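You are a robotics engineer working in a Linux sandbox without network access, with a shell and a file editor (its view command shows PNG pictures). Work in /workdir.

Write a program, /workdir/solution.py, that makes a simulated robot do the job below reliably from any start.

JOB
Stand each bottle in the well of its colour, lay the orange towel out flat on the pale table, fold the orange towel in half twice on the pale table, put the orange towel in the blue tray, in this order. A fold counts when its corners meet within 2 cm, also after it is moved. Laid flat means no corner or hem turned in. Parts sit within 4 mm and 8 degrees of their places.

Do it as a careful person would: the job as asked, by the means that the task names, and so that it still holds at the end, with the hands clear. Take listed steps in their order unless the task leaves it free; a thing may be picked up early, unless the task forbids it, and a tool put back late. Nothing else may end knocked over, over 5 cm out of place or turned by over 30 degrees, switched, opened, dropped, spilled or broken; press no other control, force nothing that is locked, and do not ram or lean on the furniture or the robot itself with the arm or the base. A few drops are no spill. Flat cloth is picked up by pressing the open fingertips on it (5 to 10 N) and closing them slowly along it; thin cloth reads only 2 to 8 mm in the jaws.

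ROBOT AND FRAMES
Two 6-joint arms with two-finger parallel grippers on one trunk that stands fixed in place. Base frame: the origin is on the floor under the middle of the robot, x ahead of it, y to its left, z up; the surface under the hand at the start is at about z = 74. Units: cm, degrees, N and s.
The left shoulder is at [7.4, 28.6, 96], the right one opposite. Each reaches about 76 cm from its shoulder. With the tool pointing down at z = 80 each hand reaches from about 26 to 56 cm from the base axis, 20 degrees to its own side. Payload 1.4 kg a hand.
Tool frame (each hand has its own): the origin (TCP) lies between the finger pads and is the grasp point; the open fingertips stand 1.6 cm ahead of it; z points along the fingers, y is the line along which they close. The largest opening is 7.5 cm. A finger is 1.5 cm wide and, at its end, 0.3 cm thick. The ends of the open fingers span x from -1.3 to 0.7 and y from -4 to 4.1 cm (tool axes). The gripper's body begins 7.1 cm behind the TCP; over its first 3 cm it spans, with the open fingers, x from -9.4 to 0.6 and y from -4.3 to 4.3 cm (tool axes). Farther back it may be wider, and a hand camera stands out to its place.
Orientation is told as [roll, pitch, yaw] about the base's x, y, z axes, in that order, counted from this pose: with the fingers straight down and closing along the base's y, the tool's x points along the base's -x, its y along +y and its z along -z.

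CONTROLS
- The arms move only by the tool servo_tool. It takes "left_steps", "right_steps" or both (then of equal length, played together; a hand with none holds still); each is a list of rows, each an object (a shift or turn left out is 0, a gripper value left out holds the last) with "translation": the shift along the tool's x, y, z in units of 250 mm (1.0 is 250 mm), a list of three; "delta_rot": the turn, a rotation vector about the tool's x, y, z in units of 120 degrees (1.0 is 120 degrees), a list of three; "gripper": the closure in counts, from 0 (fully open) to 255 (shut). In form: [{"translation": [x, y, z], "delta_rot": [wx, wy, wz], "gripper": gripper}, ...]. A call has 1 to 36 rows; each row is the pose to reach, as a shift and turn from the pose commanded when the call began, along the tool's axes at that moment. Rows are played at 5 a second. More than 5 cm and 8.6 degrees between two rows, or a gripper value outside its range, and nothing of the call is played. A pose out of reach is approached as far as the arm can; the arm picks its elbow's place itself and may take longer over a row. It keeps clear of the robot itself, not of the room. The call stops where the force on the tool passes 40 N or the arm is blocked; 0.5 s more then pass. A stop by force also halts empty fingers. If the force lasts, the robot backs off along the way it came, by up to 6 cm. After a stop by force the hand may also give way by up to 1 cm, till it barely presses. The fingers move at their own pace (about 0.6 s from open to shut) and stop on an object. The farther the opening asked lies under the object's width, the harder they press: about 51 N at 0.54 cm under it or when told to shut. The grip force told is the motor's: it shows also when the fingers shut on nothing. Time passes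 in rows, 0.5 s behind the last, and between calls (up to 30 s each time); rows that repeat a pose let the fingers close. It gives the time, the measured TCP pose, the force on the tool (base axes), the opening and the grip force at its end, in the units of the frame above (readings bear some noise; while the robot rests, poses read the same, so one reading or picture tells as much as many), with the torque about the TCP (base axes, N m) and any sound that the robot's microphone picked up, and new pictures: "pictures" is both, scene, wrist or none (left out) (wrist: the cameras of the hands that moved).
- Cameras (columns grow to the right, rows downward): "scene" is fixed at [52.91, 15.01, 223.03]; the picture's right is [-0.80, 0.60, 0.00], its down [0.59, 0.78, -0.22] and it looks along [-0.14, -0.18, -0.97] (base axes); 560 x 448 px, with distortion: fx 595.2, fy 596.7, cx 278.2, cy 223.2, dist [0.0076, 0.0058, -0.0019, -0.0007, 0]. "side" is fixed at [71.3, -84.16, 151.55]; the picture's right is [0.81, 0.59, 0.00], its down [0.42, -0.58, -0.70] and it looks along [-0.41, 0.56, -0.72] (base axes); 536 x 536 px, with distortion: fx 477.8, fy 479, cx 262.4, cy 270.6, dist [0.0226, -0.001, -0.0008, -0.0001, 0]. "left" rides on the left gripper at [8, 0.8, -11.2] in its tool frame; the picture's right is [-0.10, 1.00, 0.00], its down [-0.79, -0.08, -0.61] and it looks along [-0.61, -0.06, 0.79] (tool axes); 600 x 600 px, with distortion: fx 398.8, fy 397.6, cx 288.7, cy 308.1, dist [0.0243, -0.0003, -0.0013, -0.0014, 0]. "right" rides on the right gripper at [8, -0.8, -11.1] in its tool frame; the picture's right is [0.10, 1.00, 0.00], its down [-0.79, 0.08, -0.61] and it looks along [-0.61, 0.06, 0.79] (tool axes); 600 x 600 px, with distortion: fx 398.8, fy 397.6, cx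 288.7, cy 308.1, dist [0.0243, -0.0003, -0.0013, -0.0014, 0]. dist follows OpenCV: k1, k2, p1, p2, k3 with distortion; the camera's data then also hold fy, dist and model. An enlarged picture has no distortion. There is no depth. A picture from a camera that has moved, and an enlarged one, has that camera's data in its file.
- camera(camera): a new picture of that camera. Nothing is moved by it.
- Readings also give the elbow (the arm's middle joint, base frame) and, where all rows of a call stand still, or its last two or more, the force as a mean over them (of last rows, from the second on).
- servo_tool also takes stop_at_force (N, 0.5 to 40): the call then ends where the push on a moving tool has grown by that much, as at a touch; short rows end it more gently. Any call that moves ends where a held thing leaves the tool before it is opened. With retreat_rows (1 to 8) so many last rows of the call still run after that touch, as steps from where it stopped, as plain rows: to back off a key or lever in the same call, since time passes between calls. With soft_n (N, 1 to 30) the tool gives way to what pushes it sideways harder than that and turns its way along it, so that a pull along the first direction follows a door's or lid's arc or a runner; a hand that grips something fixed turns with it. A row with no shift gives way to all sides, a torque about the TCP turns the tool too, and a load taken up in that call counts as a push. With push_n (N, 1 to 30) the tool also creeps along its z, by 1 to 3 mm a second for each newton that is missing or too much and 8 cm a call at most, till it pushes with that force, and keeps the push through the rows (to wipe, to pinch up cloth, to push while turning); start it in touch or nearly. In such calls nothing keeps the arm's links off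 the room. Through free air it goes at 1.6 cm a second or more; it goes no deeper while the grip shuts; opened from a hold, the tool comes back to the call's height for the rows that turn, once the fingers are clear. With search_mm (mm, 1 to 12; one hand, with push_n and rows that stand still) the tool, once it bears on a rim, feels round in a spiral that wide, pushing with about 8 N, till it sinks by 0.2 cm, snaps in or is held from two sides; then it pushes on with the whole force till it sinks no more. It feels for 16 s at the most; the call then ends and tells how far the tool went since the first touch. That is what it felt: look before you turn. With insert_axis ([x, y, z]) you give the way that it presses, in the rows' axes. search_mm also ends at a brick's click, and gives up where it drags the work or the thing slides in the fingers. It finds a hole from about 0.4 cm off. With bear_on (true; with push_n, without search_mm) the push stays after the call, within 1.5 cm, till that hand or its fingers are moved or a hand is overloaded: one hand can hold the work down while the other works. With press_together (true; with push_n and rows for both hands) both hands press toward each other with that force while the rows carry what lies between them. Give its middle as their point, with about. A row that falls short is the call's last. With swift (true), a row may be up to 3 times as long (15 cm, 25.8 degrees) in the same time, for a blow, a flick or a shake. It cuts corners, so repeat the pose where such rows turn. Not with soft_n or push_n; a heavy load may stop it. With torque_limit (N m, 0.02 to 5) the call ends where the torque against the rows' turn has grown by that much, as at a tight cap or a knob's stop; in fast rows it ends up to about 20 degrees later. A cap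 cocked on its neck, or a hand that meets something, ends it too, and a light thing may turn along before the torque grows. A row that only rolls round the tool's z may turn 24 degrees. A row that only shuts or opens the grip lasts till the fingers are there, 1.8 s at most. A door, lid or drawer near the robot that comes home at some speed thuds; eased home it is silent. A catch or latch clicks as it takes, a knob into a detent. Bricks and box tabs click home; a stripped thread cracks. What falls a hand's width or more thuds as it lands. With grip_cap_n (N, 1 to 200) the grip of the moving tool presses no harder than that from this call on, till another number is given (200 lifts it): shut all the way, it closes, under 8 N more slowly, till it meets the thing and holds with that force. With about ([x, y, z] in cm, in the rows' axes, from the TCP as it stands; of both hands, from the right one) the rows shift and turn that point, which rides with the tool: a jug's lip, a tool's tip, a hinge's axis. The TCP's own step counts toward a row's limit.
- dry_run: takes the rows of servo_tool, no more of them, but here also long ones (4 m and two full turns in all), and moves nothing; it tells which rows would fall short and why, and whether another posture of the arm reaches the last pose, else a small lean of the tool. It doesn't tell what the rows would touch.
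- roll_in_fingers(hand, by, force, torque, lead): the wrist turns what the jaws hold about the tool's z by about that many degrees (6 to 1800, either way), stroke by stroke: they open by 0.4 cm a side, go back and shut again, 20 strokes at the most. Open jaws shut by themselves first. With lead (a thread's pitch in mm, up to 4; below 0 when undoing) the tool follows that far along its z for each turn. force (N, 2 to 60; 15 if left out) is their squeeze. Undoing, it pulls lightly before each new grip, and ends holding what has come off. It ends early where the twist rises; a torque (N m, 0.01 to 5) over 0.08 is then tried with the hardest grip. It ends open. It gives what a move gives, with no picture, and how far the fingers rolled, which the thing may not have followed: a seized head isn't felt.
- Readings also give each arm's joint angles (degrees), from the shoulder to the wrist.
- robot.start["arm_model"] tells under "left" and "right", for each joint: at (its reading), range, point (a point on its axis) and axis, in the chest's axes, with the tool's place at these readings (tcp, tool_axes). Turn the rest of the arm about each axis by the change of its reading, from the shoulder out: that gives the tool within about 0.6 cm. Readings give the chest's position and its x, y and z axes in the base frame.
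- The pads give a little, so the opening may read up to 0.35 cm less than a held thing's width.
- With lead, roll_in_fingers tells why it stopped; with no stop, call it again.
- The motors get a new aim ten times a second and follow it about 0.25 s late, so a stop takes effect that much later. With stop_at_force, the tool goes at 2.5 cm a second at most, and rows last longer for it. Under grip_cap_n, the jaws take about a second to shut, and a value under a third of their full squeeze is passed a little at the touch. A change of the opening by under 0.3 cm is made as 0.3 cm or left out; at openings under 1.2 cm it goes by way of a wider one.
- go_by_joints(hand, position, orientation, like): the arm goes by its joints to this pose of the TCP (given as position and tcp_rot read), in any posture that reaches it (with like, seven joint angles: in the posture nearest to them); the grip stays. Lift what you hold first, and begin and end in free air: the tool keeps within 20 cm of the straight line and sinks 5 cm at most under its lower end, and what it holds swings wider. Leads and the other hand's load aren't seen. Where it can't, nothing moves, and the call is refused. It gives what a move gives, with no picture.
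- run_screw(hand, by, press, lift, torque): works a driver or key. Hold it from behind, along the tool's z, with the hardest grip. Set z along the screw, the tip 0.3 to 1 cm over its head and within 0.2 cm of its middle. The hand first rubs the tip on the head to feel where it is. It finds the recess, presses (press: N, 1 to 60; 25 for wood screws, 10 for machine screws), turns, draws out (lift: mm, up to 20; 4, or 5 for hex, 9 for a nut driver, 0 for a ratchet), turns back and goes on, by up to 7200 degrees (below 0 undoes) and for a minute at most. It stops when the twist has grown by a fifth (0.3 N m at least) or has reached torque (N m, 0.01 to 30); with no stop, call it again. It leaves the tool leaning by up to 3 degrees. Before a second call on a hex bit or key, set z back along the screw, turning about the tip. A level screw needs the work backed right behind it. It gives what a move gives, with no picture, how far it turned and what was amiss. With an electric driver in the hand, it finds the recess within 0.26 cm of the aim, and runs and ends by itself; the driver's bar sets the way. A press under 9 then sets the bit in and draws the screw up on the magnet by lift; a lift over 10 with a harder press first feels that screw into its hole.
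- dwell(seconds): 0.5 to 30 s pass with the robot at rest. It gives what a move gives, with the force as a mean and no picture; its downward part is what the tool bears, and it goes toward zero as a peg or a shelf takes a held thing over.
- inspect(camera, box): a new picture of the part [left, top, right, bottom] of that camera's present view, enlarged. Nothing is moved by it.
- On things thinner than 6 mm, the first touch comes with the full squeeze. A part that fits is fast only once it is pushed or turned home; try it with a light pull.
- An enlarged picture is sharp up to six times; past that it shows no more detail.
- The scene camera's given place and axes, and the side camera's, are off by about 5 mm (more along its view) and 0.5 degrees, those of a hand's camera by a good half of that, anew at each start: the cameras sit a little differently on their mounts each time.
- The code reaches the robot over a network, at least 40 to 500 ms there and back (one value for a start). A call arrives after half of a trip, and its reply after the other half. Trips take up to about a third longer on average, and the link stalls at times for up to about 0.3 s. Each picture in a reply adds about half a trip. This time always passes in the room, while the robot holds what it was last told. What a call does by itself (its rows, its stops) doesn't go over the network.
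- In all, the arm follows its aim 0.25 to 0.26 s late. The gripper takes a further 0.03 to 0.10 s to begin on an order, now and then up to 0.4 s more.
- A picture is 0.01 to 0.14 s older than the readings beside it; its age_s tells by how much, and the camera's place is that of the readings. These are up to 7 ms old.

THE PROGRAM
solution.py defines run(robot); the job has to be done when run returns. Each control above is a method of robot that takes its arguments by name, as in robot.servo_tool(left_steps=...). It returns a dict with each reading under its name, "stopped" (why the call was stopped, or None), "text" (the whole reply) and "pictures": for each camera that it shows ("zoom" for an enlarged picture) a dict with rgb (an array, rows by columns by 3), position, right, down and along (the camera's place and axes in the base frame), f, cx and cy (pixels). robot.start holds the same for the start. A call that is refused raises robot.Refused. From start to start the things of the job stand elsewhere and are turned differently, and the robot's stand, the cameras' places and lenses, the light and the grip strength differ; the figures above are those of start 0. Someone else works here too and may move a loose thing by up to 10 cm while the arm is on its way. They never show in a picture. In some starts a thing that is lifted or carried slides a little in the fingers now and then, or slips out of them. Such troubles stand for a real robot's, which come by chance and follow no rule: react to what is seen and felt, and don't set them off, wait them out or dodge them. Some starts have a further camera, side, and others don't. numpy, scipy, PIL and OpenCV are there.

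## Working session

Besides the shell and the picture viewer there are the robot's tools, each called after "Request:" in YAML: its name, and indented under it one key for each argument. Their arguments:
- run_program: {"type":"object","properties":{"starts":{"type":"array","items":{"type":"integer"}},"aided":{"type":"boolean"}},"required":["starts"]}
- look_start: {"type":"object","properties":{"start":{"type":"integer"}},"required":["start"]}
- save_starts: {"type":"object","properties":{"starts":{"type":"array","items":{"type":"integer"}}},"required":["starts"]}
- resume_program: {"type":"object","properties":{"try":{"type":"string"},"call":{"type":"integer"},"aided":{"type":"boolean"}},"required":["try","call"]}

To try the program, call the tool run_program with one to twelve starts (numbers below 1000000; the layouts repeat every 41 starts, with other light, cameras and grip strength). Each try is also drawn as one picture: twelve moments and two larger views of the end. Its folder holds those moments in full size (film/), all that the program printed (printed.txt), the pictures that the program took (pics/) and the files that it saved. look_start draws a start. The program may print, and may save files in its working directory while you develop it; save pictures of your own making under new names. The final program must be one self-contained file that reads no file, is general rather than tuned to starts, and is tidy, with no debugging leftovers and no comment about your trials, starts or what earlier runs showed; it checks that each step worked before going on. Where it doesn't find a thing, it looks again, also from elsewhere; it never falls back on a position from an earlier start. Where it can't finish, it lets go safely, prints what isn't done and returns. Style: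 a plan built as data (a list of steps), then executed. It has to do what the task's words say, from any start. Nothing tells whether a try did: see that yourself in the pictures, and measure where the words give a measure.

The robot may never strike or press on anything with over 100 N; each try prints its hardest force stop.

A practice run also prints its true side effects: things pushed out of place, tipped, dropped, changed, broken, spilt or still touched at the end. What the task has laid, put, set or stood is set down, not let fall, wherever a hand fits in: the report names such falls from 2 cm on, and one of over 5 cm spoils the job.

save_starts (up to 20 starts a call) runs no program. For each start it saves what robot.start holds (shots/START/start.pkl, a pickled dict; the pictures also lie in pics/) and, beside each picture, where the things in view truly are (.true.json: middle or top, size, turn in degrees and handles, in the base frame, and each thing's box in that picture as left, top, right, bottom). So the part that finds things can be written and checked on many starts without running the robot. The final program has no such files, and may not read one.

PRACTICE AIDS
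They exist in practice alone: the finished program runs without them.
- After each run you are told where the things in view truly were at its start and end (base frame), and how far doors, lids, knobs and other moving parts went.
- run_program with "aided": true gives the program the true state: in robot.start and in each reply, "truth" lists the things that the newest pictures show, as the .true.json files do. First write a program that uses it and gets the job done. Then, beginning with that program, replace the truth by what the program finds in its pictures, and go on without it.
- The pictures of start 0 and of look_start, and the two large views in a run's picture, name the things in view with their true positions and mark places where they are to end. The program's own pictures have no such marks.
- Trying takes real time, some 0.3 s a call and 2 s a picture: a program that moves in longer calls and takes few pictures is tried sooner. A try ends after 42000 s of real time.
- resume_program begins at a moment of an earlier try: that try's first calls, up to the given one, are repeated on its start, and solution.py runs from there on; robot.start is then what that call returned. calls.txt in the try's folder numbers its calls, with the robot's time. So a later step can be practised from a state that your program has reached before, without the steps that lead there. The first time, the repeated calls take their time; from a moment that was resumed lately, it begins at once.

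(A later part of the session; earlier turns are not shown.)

View /workdir/viz/a.jpg

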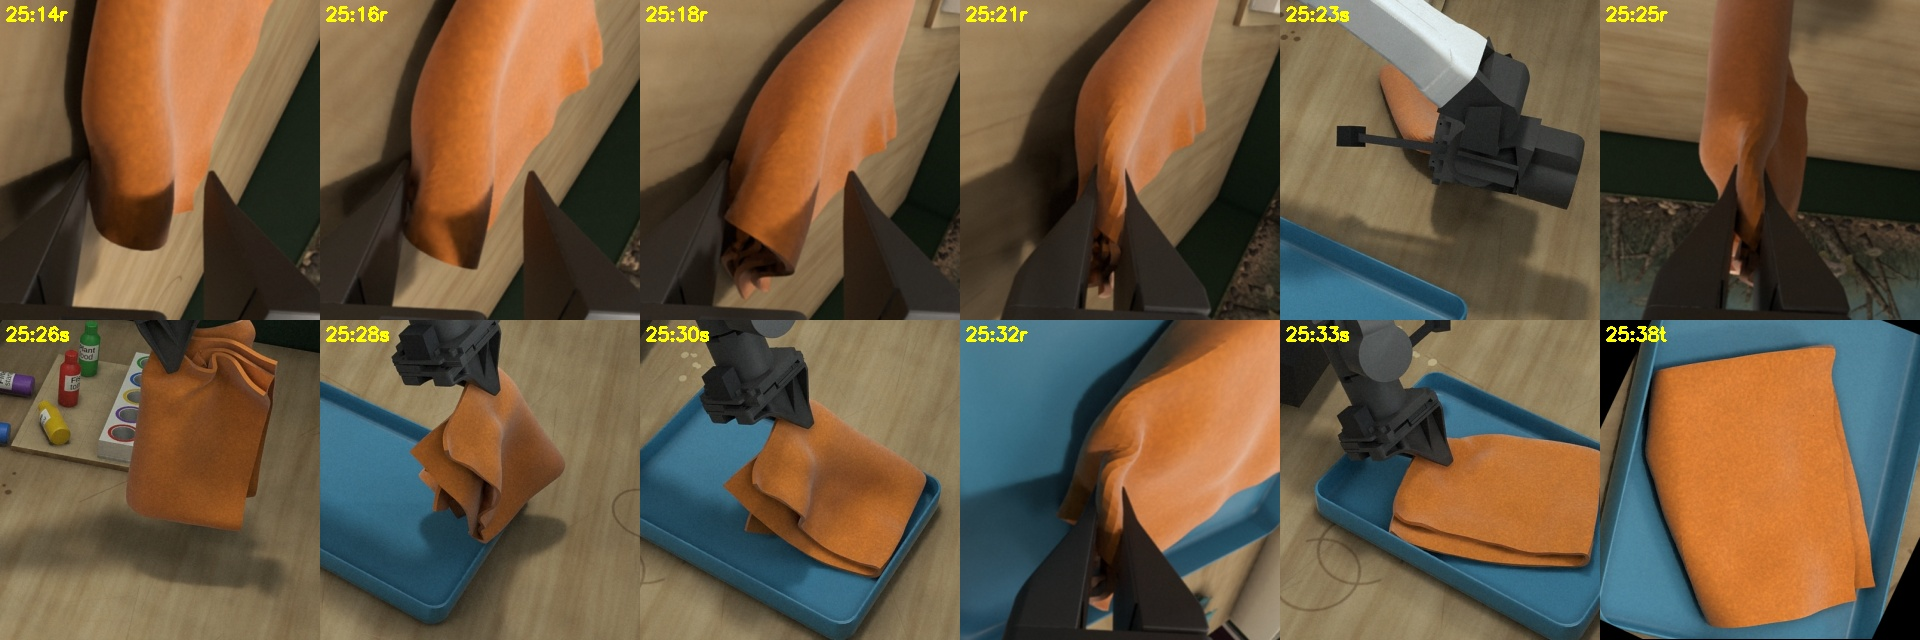

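```bash
cd /workdir
cat > src/t24.py <<'E'
PICS=True
def put_drag(rig, room, TILT=50, FLIP=-90, IN=3.2, Y=-0.5):
    hand, obstacles = "right", room.obstacles()
    spine = edge_between(*fit_sheet(room.towel).corners[:2])
    def scoop(x, width):
        R = spine.R @ attitude(FLIP, 0, -np.sign(FLIP) * TILT)
        return tip_pose(placed(spine, [x, Y, 0.6]) + R[:, 1] * np.sign(R[2, 1]) * width / 2, R)
    path = [scoop(x, 6.5) for x in (-1.2, IN)]
    dbg('cost', awkwardness(rig, hand, stacked(path), obstacles, 6.5))
    hover(rig, {hand: path[0]}, obstacles, 6.5)
    descend(rig, hand, path[0], 0.2)
    rig.go(hand, path[1], speed=4)
    widths = np.r_[np.arange(6, 1.2, -0.5), 0]
    rig.move({hand: [scoop(IN + 0.5*np.clip(3-w,0,2), max(w, 1)) for w in widths]}, opening=widths)
    pose = rig.arms[hand].aim
    dbg_hold(rig, True)
    def at(line, ahead, height, angle):
        return {hand: Pose(placed(line, [ahead+3.3, Y, height]), line.R @ turn("y", angle) @ spine.R.T @ pose.R)}, 12
    tray = Pose(room.tray.p, room.tray.R @ turn("z", 90))
    centre = placed(spine, [8, 0, 0]); goal = placed(tray, [27, 0, 0])
    twist = wrapped(bearing(tray.R[:, 0]) - bearing(spine.R[:, 0]))
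    def turned(t):
        R = spine.R @ turn("z", t*twist)
        return Pose(centre + t*(goal-centre) - 7.3*R[:, 0], R)
    carry(rig, [at(turned(t), 0, 2.2, 0) for t in (0, 0.25, 0.5)], obstacles, speed=5)
    dbg_side(rig, 18)
    carry(rig, [at(turned(t), 0, 2.2, 0) for t in (0.75, 1)], obstacles, speed=5)
    dbg_hold(rig, True)
    obstacles = room.obstacles(but=["tray"]) + tray_walls(room.tray)
    for a,h,g in ((13,7.5,0),(7,7,0),(1,5.5,0),(-4,4,0),(-7.5,2,8)):
        carry(rig, [at(tray, a, h, g)], obstacles, speed=7)
        dbg_side(rig, 18)
    slip_out(rig, hand, tray)
    survey_towel(rig, room, 4 * LAYER)
def run(robot):
    rig=resumed_rig(robot);room=Room();tries=Counter()
    survey_bench(rig,room);survey_towel(rig,room,4*LAYER)
    put_drag(rig,room)
E
python3 dev/build.py res t24
```

```text
2346 lines
```

Request:
resume_program:
  try: "040_start25"
  call: 136
  aided: true

```text
start 25: the program ran to its end; ended at 256 s after 37 calls; force stops 0; side effects: none; picture: runs/048_start25/film.png
truly, at the start (base frame, cm): white bottle holder middle [39.8, 26.2, 76.3], turned -88.0 degrees; green treatment bottle middle [30.5, 34.9, 78.9], turned -8.0 degrees; blue treatment bottle middle [21.0, 14.1, 75.4], turned -83.0 degrees; yellow treatment bottle middle [32.0, 15.0, 78.9], turned -72.0 degrees; purple treatment bottle middle [20.4, 27.3, 75.4], turned 93.0 degrees; red treatment bottle middle [30.0, 25.8, 78.9], turned 69.0 degrees; orange towel middle [33.2, -14.8, 76.2], its own corners [[42.5, -13.6, 74.3], [34.8, -4.2, 74.3], [26.6, -3.5, 77.4], [23.4, -24.1, 74.5]], 30% lying open; pale table top [50.0, -24.2, 74.0], turned 90.0 degrees; towel tray top [40.7, -44.9, 74.4], turned -103.0 degrees; small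 project board middle [34.8, 26.1, 74.4], turned -88.0 degrees; blue tray middle [40.7, -44.9, 75.7], turned -103.0 degrees
truly, at the end (base frame, cm): white bottle holder middle [39.8, 26.2, 76.3], turned -88.0 degrees; green treatment bottle middle [30.5, 34.9, 78.9], turned -8.0 degrees; blue treatment bottle middle [21.0, 14.1, 75.4], turned -83.0 degrees; yellow treatment bottle middle [29.9, 18.3, 76.4], turned -147.0 degrees; purple treatment bottle middle [20.4, 27.3, 75.4], turned 93.0 degrees; red treatment bottle middle [30.0, 25.8, 78.9], turned 69.0 degrees; orange towel middle [42.6, -45.2, 75.6], its own corners [[54.8, -42.5, 76.4], [55.3, -42.9, 76.1], [55.8, -42.7, 74.7], [53.4, -45.4, 77.7]], 28% lying open; pale table top [50.0, -24.2, 74.0], turned 90.0 degrees; towel tray top [40.7, -44.9, 74.4], turned -103.0 degrees; blue tray middle [40.7, -44.9, 75.7], turned -103.0 degrees; small project board middle [34.8, 26.1, 74.4], turned -88.0 degrees; folded teal t-shirt middle [32.9, -86.9, 76.9], turned -89.0 degrees
```

```bash
cd /workdir; python3 dev/s.py 048_start25 6 320 9 999; grep -E "TRUE|TOWEL|cost|carry|push_n" runs/048_start25/log.txt | cut -c1-170 | head -70
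```

```text
11
[8 0s] TOWEL area 347.55 at [49.4  -8.31] 6.63 sides [22.4  14.65 23.02 14.11] ragged 0.81 flaws [2.0, 0.4, 2.7, 0.9]
[8 0s]       TRUE [ 58.1 -19.3  75.6  57.  -18.4  75.   57.1 -18.8  74.3  56.2 -18.5  77.3] top 77.5 open 0.27 gaps03,12,01,23 [2.06 0.41 1.42 0.95]
[8 0s] cost [0.36 0.06]
[17 235s]       TRUE [ 59.5 -18.8  75.6  58.4 -18.   75.   58.4 -18.4  74.3  57.2 -17.9  77.4] top 78.1 open 0.25 gaps03,12,01,23 [2.47 0.4  1.36 1.3 ]
[17 235s]   carry [('r', array([46.3 , -9.28, 76.2 ]), array([0., 0., 0.]))] 0.15
[17 235s]   carry [('r', array([ 45.93, -12.92,  76.2 ]), array([0., 0., 0.]))] 0.09
[17 235s]   carry [('r', array([ 45.89, -16.37,  76.2 ]), array([0., 0., 0.]))] 0.1
[19 238s]       TRUE [ 61.5 -18.2  75.8  60.5 -18.3  75.1  60.7 -18.6  74.3  59.  -18.8  77.3] top 78.1 open 0.25 gaps03,12,01,23 [2.57 0.36 1.   1.71]
[19 238s]   carry [('r', array([ 46.11, -19.52,  76.2 ]), array([0., 0., 0.]))] 0.37
[19 238s]   carry [('r', array([ 46.49, -22.31,  76.2 ]), array([0., 0., 0.]))] 1.05
[22 240s]       TRUE [ 60.9 -16.1  75.9  60.3 -16.9  75.2  60.8 -17.   74.3  59.1 -17.9  77.3] top 78.8 open 0.25 gaps03,12,01,23 [2.55 0.51 1.   1.92]
[22 240s]   carry [('r', array([ 45.  , -28.85,  81.5 ]), array([0., 0., 0.]))] 0.06
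[24 242s]       TRUE [ 57.6 -25.1  75.9  57.3 -25.5  75.2  57.7 -25.6  74.3  56.  -26.4  76.7] top 83.9 open 0.2 gaps03,12,01,23 [2.06 0.41 0.5  1.88]
[24 242s]   carry [('r', array([ 43.66, -34.7 ,  81.  ]), array([0., 0., 0.]))] 0.03
[26 244s]       TRUE [ 56.7 -29.   75.7  56.7 -29.4  75.1  57.  -29.5  74.3  55.2 -30.5  77.2] top 83.7 open 0.21 gaps03,12,01,23 [2.12 0.32 0.4  2.06]
[26 244s]   carry [('r', array([ 42.33, -40.54,  79.5 ]), array([0., 0., 0.]))] 0.22
[28 246s]       TRUE [ 56.7 -36.6  79.3  56.8 -36.8  78.6  57.4 -36.7  77.9  54.9 -39.   79.1] top 82.0 open 0.23 gaps03,12,01,23 [3.   0.61 0.22 3.4 ]
[28 246s]   carry [('r', array([ 41.21, -45.42,  78.  ]), array([-15.,   0.,  -0.]))] 1.59
[30 248s]       TRUE [ 55.9 -39.6  76.3  56.1 -40.   75.8  56.5 -39.9  74.7  54.3 -42.2  77.6] top 81.5 open 0.23 gaps03,12,01,23 [3.05 0.41 0.45 3.18]
[30 248s]   carry [('r', array([ 40.43, -48.83,  76.  ]), array([-15.,   0.,  -0.]))] 1.57
[32 249s]       TRUE [ 55.5 -42.   76.3  55.7 -42.4  75.8  56.1 -42.3  74.8  53.9 -44.8  77.7] top 80.5 open 0.25 gaps03,12,01,23 [3.22 0.41 0.45 3.33]
[37 255s] TOWEL area 347.3 at [ 42.82 -44.43] -25.49 sides [15.39 21.32 15.85 21.45] ragged 0.66 flaws [0.1, 0.2, 0.4, 2.2]
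[37 255s]       TRUE [ 54.8 -42.5  76.4  55.3 -42.9  76.1  55.8 -42.7  74.7  53.4 -45.4  77.7] top 77.7 open 0.28 gaps03,12,01,23 [3.22 0.54 0.64 3.61]
```

View /workdir/viz/a.jpg

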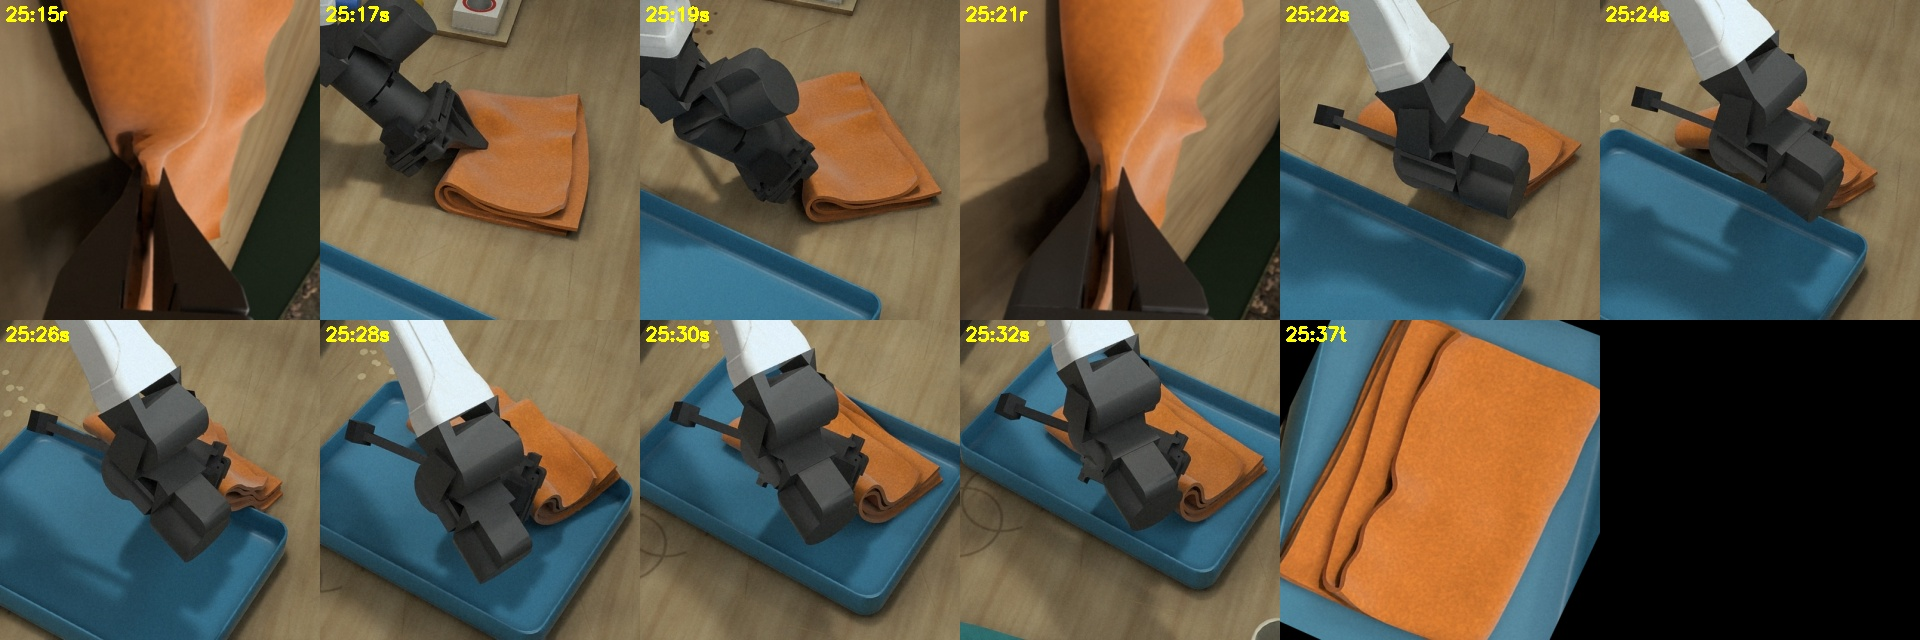

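```bash
cd /workdir
python3 - <<'E'
s=open('/workdir/src/t24.py').read()
s=s.replace('TILT=50, FLIP=-90, IN=3.2','TILT=56, FLIP=-90, IN=2.1').replace('[x, Y, 0.6]','[x, Y, 0.4]')
s=s.replace('for x in (-1.2, IN)]','for x in (-1.4,)]').replace("    rig.go(hand, path[1], speed=4)\n","    rig.hand_view(hand)\n")
s=s.replace('scoop(IN + 0.5*np.clip(3-w,0,2), max(w, 1))','scoop(IN - max(w,1)*np.cos(np.radians(TILT)), max(w, 1))')
s=s.replace('0, 2.2, 0)','0, 2.6, 35)').replace('ahead+3.3','ahead+1.5').replace('((13,7.5,0),(7,7,0),(1,5.5,0),(-4,4,0),(-7.5,2,8))','((14,9,45),(8,8.5,45),(2,7,45),(-3,5,45),(-7.5,2.4,35))')
open('/workdir/src/t24.py','w').write(s)
E
python3 dev/build.py res t24
```

```text
2346 lines
```

Request:
resume_program:
  try: "040_start25"
  call: 136
  aided: true

```text
start 25: the program ran to its end; ended at 256 s after 37 calls; force stops 0; side effects: none; picture: runs/049_start25/film.png
truly, at the start (base frame, cm): white bottle holder middle [39.8, 26.2, 76.3], turned -88.0 degrees; green treatment bottle middle [30.5, 34.9, 78.9], turned -8.0 degrees; blue treatment bottle middle [21.0, 14.1, 75.4], turned -83.0 degrees; yellow treatment bottle middle [32.0, 15.0, 78.9], turned -72.0 degrees; purple treatment bottle middle [20.4, 27.3, 75.4], turned 93.0 degrees; red treatment bottle middle [30.0, 25.8, 78.9], turned 69.0 degrees; orange towel middle [33.2, -14.8, 76.2], its own corners [[42.5, -13.6, 74.3], [34.8, -4.2, 74.3], [26.6, -3.5, 77.4], [23.4, -24.1, 74.5]], 30% lying open; pale table top [50.0, -24.2, 74.0], turned 90.0 degrees; towel tray top [40.7, -44.9, 74.4], turned -103.0 degrees; small project board middle [34.8, 26.1, 74.4], turned -88.0 degrees; blue tray middle [40.7, -44.9, 75.7], turned -103.0 degrees
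truly, at the end (base frame, cm): white bottle holder middle [39.8, 26.2, 76.3], turned -88.0 degrees; green treatment bottle middle [30.5, 34.9, 78.9], turned -8.0 degrees; blue treatment bottle middle [21.0, 14.1, 75.4], turned -83.0 degrees; yellow treatment bottle middle [29.9, 18.3, 76.4], turned -147.0 degrees; purple treatment bottle middle [20.4, 27.3, 75.4], turned 93.0 degrees; red treatment bottle middle [30.0, 25.8, 78.9], turned 69.0 degrees; orange towel middle [42.1, -46.4, 75.6], its own corners [[55.2, -43.3, 76.1], [54.4, -43.9, 75.4], [54.5, -44.0, 74.7], [53.2, -44.9, 77.8]], 27% lying open; pale table top [50.0, -24.2, 74.0], turned 90.0 degrees; towel tray top [40.7, -44.9, 74.4], turned -103.0 degrees; blue tray middle [40.7, -44.9, 75.7], turned -103.0 degrees; small project board middle [34.8, 26.1, 74.4], turned -88.0 degrees; folded teal t-shirt middle [32.9, -86.9, 76.9], turned -89.0 degrees
```

```bash
cd /workdir; python3 dev/s.py 049_start25 6 320 9 999; grep -E "TRUE|TOWEL|cost|mv r" runs/049_start25/log.txt | cut -c1-170 | head -70
```

```text
12
[8 0s] TOWEL area 347.55 at [49.4  -8.31] 6.63 sides [22.4  14.65 23.02 14.11] ragged 0.81 flaws [2.0, 0.4, 2.7, 0.9]
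[8 0s]       TRUE [ 58.1 -19.3  75.6  57.  -18.4  75.   57.1 -18.8  74.3  56.2 -18.5  77.3] top 77.5 open 0.27 gaps03,12,01,23 [2.06 0.41 1.42 0.95]
[8 0s] cost [0.19]
[9 227s]    mv r tip [42.39 -9.66 89.72] err [-0.33 -0.02  0.13] 0.3 F [-1.3 -1.5  1.3] w 6.51   
[10 228s]    mv r tip [42.53 -9.55 82.42] err [-0.19  0.09  0.34] 0.31 F [-1.1 -0.5  2.6] w 6.51   
[11 230s]    mv r tip [42.55 -9.72 77.25] err [-0.17 -0.08  0.16] 0.4 F [-2.2  0.6  1.8] w 6.51   
[12 230s]    mv r tip [42.71 -9.6  77.11] err [-0.16 -0.03  0.15] 0.61 F [ 0.5 -0.9  1.1] w 6.51   
[14 234s]    mv r tip [44.44 -9.28 75.59] err [0.29 0.21 0.75] 2.05 F [0.3 0.4 4.5] w 0.78   
[17 234s]       TRUE [ 58.2 -19.3  75.6  57.1 -18.4  75.   57.2 -18.8  74.3  56.2 -18.4  77.3] top 77.4 open 0.26 gaps03,12,01,23 [2.19 0.41 1.42 1.08]
[18 238s]    mv r tip [ 44.49 -17.55  76.32] err [-0.02  0.02 -0.27] 1.65 F [-1.8  1.4 -0.4] w 0.68   
[19 238s]       TRUE [ 60.8 -17.7  75.6  59.5 -17.6  75.   59.7 -17.9  74.3  58.8 -18.   77.3] top 78.2 open 0.26 gaps03,12,01,23 [2.02 0.36 1.3  0.91]
[20 240s]    mv r tip [ 45.83 -24.1   76.62] err [-0.24 -0.02  0.03] 1.08 F [-3.   1.9  0.5] w 0.68   
[22 240s]       TRUE [ 60.2 -16.3  75.6  59.  -16.9  75.   59.4 -17.   74.3  58.6 -17.6  77.3] top 79.1 open 0.25 gaps03,12,01,23 [2.06 0.41 1.34 1.  ]
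[23 242s]    mv r tip [ 44.82 -29.47  82.91] err [ 0.01  0.15 -0.09] 0.97 F [ 2.6  0.  -2.8] w 0.65   
[24 242s]       TRUE [ 58.7 -25.9  75.4  57.3 -26.6  74.9  57.6 -27.   74.3  57.2 -26.6  77. ] top 84.9 open 0.18 gaps03,12,01,23 [1.66 0.5  1.57 0.57]
[25 244s]    mv r tip [ 43.72 -35.34  82.63] err [0.24 0.14 0.14] 0.85 F [ 0.6 -0.2 -0.4] w 0.65   
[26 244s]       TRUE [ 58.  -30.2  75.3  56.7 -31.   74.9  57.  -31.4  74.3  56.4 -30.7  77.1] top 85.5 open 0.2 gaps03,12,01,23 [1.68 0.5  1.53 0.92]
[27 246s]    mv r tip [ 42.49 -41.08  81.24] err [0.35 0.24 0.24] 0.82 F [-2.   1.6 -0.1] w 0.65   
[28 246s]       TRUE [ 57.3 -37.3  77.9  56.  -37.5  76.9  56.2 -37.3  75.9  55.5 -38.8  78.9] top 83.4 open 0.2 gaps03,12,01,23 [2.34 0.28 1.32 1.66]
[29 247s]    mv r tip [ 41.08 -46.4   79.04] err [ 0.05 -0.2   0.05] 0.33 F [-3.5  2.5 -0.4] w 0.65   
[30 247s]       TRUE [ 56.2 -39.9  76.   55.1 -40.6  75.4  55.2 -40.7  74.7  54.4 -41.1  77.7] top 81.6 open 0.23 gaps03,12,01,23 [2.16 0.14 1.3  0.89]
[31 249s]    mv r tip [ 40.06 -51.03  76.51] err [ 0.04 -0.43  0.13] 0.89 F [-3.4  3.1  1.4] w 0.65   
[32 249s]       TRUE [ 55.5 -42.9  76.   54.5 -43.6  75.4  54.6 -43.7  74.7  53.5 -44.3  77.8] top 80.2 open 0.25 gaps03,12,01,23 [2.44 0.14 1.22 1.25]
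[33 252s]    mv r tip [ 39.55 -53.7   80.04] err [ 0.11 -0.35 -0.03] 0.74 F [-1.5  0.  -1.3] w 3.47   
[34 253s]    mv r tip [ 39.41 -53.59  87.75] err [-0.02 -0.25 -0.25] 0.75 F [-2.   1.4 -1.2] w 3.47   
[35 255s]    mv r tip [ 22.79 -50.29  98.01] err [ 0.08 -0.35 -0.03] 1.02 F [ 1.4 -0.7  1.6] w 3.47   
[37 255s] TOWEL area 336.1 at [ 42.14 -45.84] -22.46 sides [13.28 22.23 15.16 22.3 ] ragged 1.27 flaws [1.5, 0.1, 0.1, 1.6]
[37 255s]       TRUE [ 55.2 -43.3  76.1  54.4 -43.9  75.4  54.5 -44.   74.7  53.2 -44.9  77.8] top 77.9 open 0.27 gaps03,12,01,23 [2.56 0.14 1.   1.58]
```

View /workdir/viz/a.jpg

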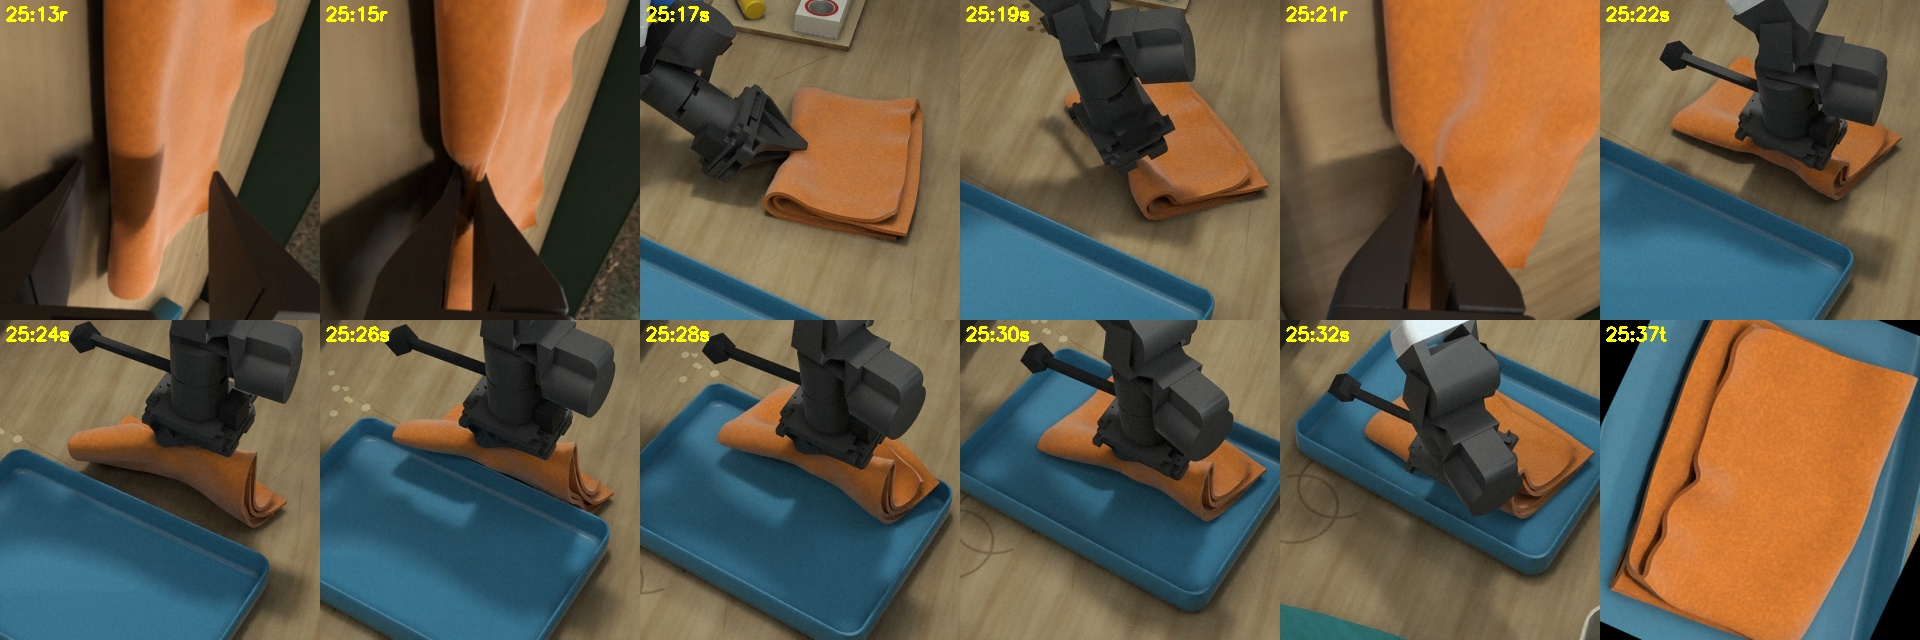

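```bash
cd /workdir
grep -n "^TABLE\b\|^TRAY_SIZE\|^BOARD_SIZE" src/*.py; sed -n '/^def find_tray/,/^def /p' src/p4_see.py; sed -n '/^def fit_/,/^def /p' src/p4_see.py | head -60; cd /tmp; python3 - <<'E'
import sys; sys.path.insert(0,'/workdir/dev')
from b1 import *
for s in range(30):
    room=true_room(s);t=frame(room.tray.p,(bearing(room.tray.R[:,0])+90)%180-90)
    P=placed(t,rectangle(22.3,14.7)+[0,23,0])
    print(s,t.p[:2].round(),bearing(t.R[:,0]).round(),'minx %.0f'%P[:,0].min(),'board %.0f'%box_distance(slab(room.board,BOARD_SIZE),P).min(),end=' | ' if s%2==0 else '\n')
print(common.truth(0)['pale table'])
E
```

```text
src/p4_see.py:8:TABLE = Grid((12, -85), (88, 64), 0.25)
def find_tray(view, hidden):
    region = hull_mask(view.rgb.shape, view.pixel(TABLE.corners()))
    scale = view.K[0, 0] / (view.pose.p[2] - TABLE_Z)
    parts = patches(morph(coloured(view, "pale blue") & region, cv2.MORPH_OPEN, 2), 150 * scale ** 2)
    if not parts:
        raise Trouble("the blue tray is not in sight")
    trace = view.point(np.argwhere(parts[0])[:, ::-1], TABLE_Z + TRAY_SIZE[2])
    middle, _, yaw = cv2.minAreaRect(trace[:, :2].astype(np.float32))
    misfit, pose = min((fit_outline(view, parts[0], TRAY, frame(at_height(middle, TABLE_Z), facing),
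                                    np.array([20, 20, 0, 0, 0, 60]), hidden | coloured(view, "orange"))
                        for facing in (yaw, yaw + 90)), key=lambda fit: fit[0])
    dbg("tray", misfit, pose.p, bearing(pose.R[:, 0]))  #dbg
    if misfit > 0.8:
        raise Trouble("the blue tray cannot be made out")
    return frame(pose.p, (bearing(pose.R[:, 0]) + 90) % 180 - 90)


def slab(pose, size, rounding=0.0):
def fit_outline(view, mask, shape, guess, spread, hidden=None):
    """The misfit and the pose at which a convex shape has the outline of the mask.

    spread tells how far each of the pose's six values may be from the guess.
    """
    outline = cv2.convexHull(np.argwhere(mask)[:, ::-1])[:, 0]
    seen = outline @ DIRECTIONS
    unseen = view.rgb.max(-1) == 0 if hidden is None else hidden | (view.rgb.max(-1) == 0)
    unseen[[0, -1]] = unseen[:, [0, -1]] = True
    cut_off = sample(morph(unseen, cv2.MORPH_DILATE, 3), outline[seen.argmax(0)]) > 0
    scale = norm(guess.p - view.pose.p) / view.K[0, 0]

    def misses(values):
        points = placed(moved(guess, values * spread), shape)
        over = (view.pixel(points) @ DIRECTIONS).max(0) - seen.max(0) - 0.3
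        return np.where(cut_off, np.minimum(over, 0), over)

    values = least_squares(lambda v: np.r_[misses(v) / 1.5, v], np.zeros(6), loss="soft_l1",
                           max_nfev=25).x
    return scale * np.sqrt(np.mean(misses(values) ** 2)), moved(guess, values * spread)


def ring_masks(view, grid, z):
def fit_holder(view, holder):
    """The holder where this view shows its rings, which must be near where they are expected."""
    grid = Grid.around(holder.pose.p, 13.5, 0.06)
    spread = np.array([0.7, 0.7, 0.25, 1.0, 2.0, 2.0])
    traces = [grid.point(np.argwhere(mask)[::3], holder.pose.p[2])
              for mask in ring_masks(view, grid, holder.pose.p[2])]
    wells = np.repeat([holder.wells[colour] for colour in COLOURS], list(map(len, traces)), axis=0)
    rays = np.vstack(traces) - view.pose.p

    def off_ring(values):
        pose = moved(holder.pose, values * spread)
        eye, slopes = local(pose, view.pose.p), rays @ pose.R
        return norm(eye - slopes * eye[2] / slopes[:, 2:] - wells) - RING_RADIUS

    values = np.zeros(6)
    for band in (1.2, 0.6, 0.35):
        near = abs(off_ring(values)) < band
        if near.sum() < 250:
            raise Trouble("the bottle holder is not where it was")
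        weights = near * 40 / norm(rays)
        values = least_squares(lambda v: np.r_[weights * off_ring(v), v], values).x
    if near.sum() < 0.75 * np.sum(abs(off_ring(values)) < 0.8):
        raise Trouble("the bottle holder is not where it was")
    dbg("holder fit", near.sum(), np.sum(abs(off_ring(values)) < 0.8), off_ring(values)[near].std(), values * spread)  #dbg
    return holder._replace(pose=moved(holder.pose, values * spread))


def bottle_mask(view, colour, holder, region, barred=False):
0 [ 33. -46.] 23.0 minx 11 board 23 | 1 [ 42. -52.] 9.0 minx 26 board 27
2 [ 39. -49.] -18.0 minx 34 board 25 | 3 [ 48. -54.] -26.0 minx 44 board 25
4 [ 40. -53.] -22.0 minx 35 board 30 | 5 [ 41. -42.] 6.0 minx 26 board 21
6 [ 46. -40.] -20.0 minx 41 board 27 | 7 [ 38. -49.] 1.0 minx 27 board 28
8 [ 39. -42.] 17.0 minx 20 board 18 | 9 [ 37. -58.] 25.0 minx 14 board 29
10 [ 44. -54.] 11.0 minx 27 board 33 | 11 [ 48. -51.] 12.0 minx 31 board 26
12 [ 37. -44.] -21.0 minx 32 board 18 | 13 [ 39. -45.] -6.0 minx 30 board 22
14 [ 37. -40.] -5.0 minx 27 board 15 | 15 [ 34. -48.] 2.0 minx 22 board 28
16 [ 44. -52.] -4.0 minx 34 board 36 | 17 [ 36. -46.] -16.0 minx 30 board 30
18 [ 41. -54.] -9.0 minx 32 board 27 | 19 [ 43. -42.] -17.0 minx 37 board 30
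20 [ 40. -42.] 0.0 minx 29 board 27 | 21 [ 36. -44.] 12.0 minx 18 board 24
22 [ 45. -52.] -20.0 minx 39 board 27 | 23 [ 38. -57.] -19.0 minx 32 board 27
24 [ 44. -46.] 1.0 minx 33 board 26 | 25 [ 41. -45.] -13.0 minx 33 board 26
26 [ 34. -46.] -19.0 minx 28 board 21 | 27 [ 37. -36.] -24.0 minx 33 board 23
28 [ 36. -43.] 8.0 minx 20 board 24 | 29 [ 37. -39.] 6.0 minx 23 board 26
{'name': 'pale table', 'top': [50.0, -29.2, 74.0], 'size': [156.5, 78.4], 'yaw': 90.0}
```

```bash
cd /workdir; for r in runs/0[34]*; do awk -v r=$r '/\] tray [0-9]/{gsub(/[][]/," "); if($4<0.8){ if(px!="" && (($5-px)^2+($6-py)^2)>4) print r, "call",pc,"->",$1,$2, px,py,"->",$5,$6, pushed?"(pushed)":""; px=$5;py=$6;pc=$1;pushed=0}} /push tray/{pushed=1}' $r/log.txt 2>/dev/null; done | grep -v pushed; grep -h "\] tray [0-9]" runs/03[7-9]*/log.txt runs/04*/log.txt | awk '$4>0.6' | head
```

```text
[22 243s] tray 2.54 [ 42.66 -45.83  74.  ] 53.96
[37 265s] tray 5.26 [ 44.11 -49.15  74.  ] 76.2
```

```bash
cd /workdir; ls runs | tr '\n' ' '; echo; grep -l "tray 5.26" runs/*/log.txt; ls runs/*_start3 -d; cat dev/v.py; python3 - <<'E'
import sys; sys.path.insert(0,'/workdir/dev')
import os; os.chdir('/tmp')
from v import *
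import glob,pickle
for r in sorted(glob.glob('/workdir/runs/*')):
    try: vs=[];f=open(r+'/views.pkl','rb')
    except: continue
    try:
        while 1: vs.append(pickle.load(f))
    except EOFError: pass
    last=None
    for v in vs:
        t=v['truth'].get('blue tray')
        if t:
            p=np.array(t['centre'])
            if last is not None and norm(p-last[1])>2: print(r[-12:],last[0],v['n'],last[1],p, 'push' if 'push tray' in open(r+'/log.txt').read() else '')
            last=(v['n'],p)
E
```

```text
003_start0 004_start0 004_start1 004_start18 004_start22 004_start27 004_start4 004_start5 004_start8 005_start5 006_start1 006_start18 006_start22 006_start27 006_start3 006_start7 007_start0 007_start1 007_start22 007_start3 007_start4 007_start5 008_start22 009_start22 010_start22 011_start22 012_start22 013_start22 014_start22 015_start22 016_start22 017_start22 018_start22 019_start22 020_start22 021_start22 022_start22 023_start22 024_start22 025_start22 026_start22 027_start0 027_start22 027_start7 028_start0 028_start15 028_start17 028_start21 028_start22 028_start23 028_start5 028_start7 029_start0 029_start17 029_start23 029_start7 030_start15 030_start17 030_start21 030_start7 031_start15 031_start17 031_start20 031_start7 032_start22 033_start22 034_start22 035_start22 036_start22 037_start22 038_start10 038_start14 038_start19 038_start7 039_start10 039_start14 039_start19 039_start23 039_start25 039_start7 040_start12 040_start14 040_start16 040_start19 040_start2 040_start25 040_start27 040_start7 041_start25 042_start25 043_start25 044_start25 045_start25 046_start25 047_start25 048_start25 049_start25 
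runs/047_start25/log.txt
runs/006_start3
runs/007_start3
#!/usr/bin/env python3
# v.py run cols size first last [name]: views from views.pkl
import sys,glob,cv2
sys.path.insert(0,'/workdir/dev')
from common import *
def views(run):
    import sol
    out=[]
    with open(f'/workdir/runs/{run}/views.pkl','rb') as f:
        while True:
            try: d=pickle.load(f)
            except EOFError: break
            v=sol.View(cv2.imdecode(d['jpg'],1),d['K'],sol.Pose(*d['pose']));v.balance=d['balance'];v.n=d['n'];v.name=d['name'];v.truth=d['truth'];v.tools={h:sol.Pose(*p) for h,p in d['tools'].items()};v.openings=d['openings'];out.append(v)
    return out
if __name__=='__main__':
    a=sys.argv;V=[v for v in views(a[1]) if int(a[4])<=v.n<=int(a[5]) and (len(a)<7 or v.name in a[6:])]
    montage([v.rgb for v in V],int(a[2]),'/workdir/viz/a.jpg',[v.n for v in V],int(a[3]));print(len(V))Traceback (most recent call last):
  File "<stdin>", line 16, in <module>
NameError: name 'norm' is not defined
```

```bash
cd /workdir && cat > dev/mv.py <<'E'
import sys,glob,pickle,numpy as np
for r in sorted(glob.glob('/workdir/runs/'+(sys.argv[1] if sys.argv[1:] else '')+'*')):
    try: vs=[];f=open(r+'/views.pkl','rb')
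    except: continue
    try:
        while 1: vs.append(pickle.load(f))
    except EOFError: pass
    last=None
    for v in vs:
        t=v['truth'].get('blue tray')
        if t:
            p=np.array(t['centre'])
            if last is not None and np.linalg.norm(p-last[1])>2: print(r[-12:],last[0],v['n'],last[1],p, 'push' if 'push tray' in open(r+'/log.txt').read() else '')
            last=(v['n'],p)
E
python3 dev/mv.py; cd /tmp; python3 - <<'E'
import sys; sys.path.insert(0,'/workdir/dev')
from v import *
from sol import *
import sol
ims=[]
for run,n in (('042_start25',22),('047_start25',37)):
    v=[v for v in views(run) if v.n==n][0]
    im=v.rgb.copy();m=morph(coloured(v,'pale blue'),cv2.MORPH_OPEN,2);im[m]=(255,255,0);ims+=[v.rgb,im]
montage(ims,4,'/workdir/viz/a.jpg',None,460)
E
cat /workdir/runs/006_start3/calls.txt | cut -c1-110 | head -30
```

```text
s/006_start3 57 60 [ 47.6 -54.4  75.7] [ 47.  -51.3  83.9] 
s/006_start3 60 65 [ 47.  -51.3  83.9] [ 47.3 -45.5  75.7] 
/038_start14 28 36 [ 36.6 -40.   75.7] [ 36.2 -46.1  75.7] push
/038_start14 97 105 [ 36.2 -46.1  75.7] [ 36.8 -41.2  75.7] push
/039_start14 28 36 [ 36.6 -40.   75.7] [ 36.2 -46.2  75.7] push
/039_start14 93 101 [ 36.2 -46.2  75.7] [ 36.6 -41.5  75.7] push
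/040_start12 28 35 [ 37.3 -43.7  75.7] [ 34.4 -50.4  75.7] push
/040_start12 71 79 [ 34.4 -50.4  75.7] [ 36.7 -44.3  75.7] push
/040_start14 28 36 [ 36.6 -40.   75.7] [ 36.3 -46.1  75.7] push
/040_start14 160 168 [ 36.3 -46.1  75.7] [ 36.8 -40.9  75.7] push
/040_start27 28 36 [ 37.2 -36.5  75.7] [ 36.  -39.3  75.7] push
/040_start27 162 170 [ 35.3 -40.7  75.7] [ 37.1 -36.8  75.7] push
1 0.9 s servo_tool
2 3.4 s servo_tool
3 3.5 s inspect
4 3.8 s inspect
5 4.2 s inspect
6 4.5 s inspect
7 7.7 s servo_tool
8 7.8 s camera
9 8.4 s camera
10 10.5 s servo_tool
11 10.7 s camera
12 11.3 s camera
13 14.6 s servo_tool
14 14.8 s camera
15 15.5 s camera
16 18.6 s servo_tool
17 18.8 s camera
18 19.4 s camera
19 22.2 s servo_tool
20 22.4 s camera
21 23.1 s camera
22 28.1 s servo_tool
23 28.2 s inspect
24 28.5 s inspect
25 28.7 s inspect
26 29.0 s inspect
27 33.3 s servo_tool
28 35.3 s servo_tool
29 37.8 s servo_tool
30 37.9 s camera
```

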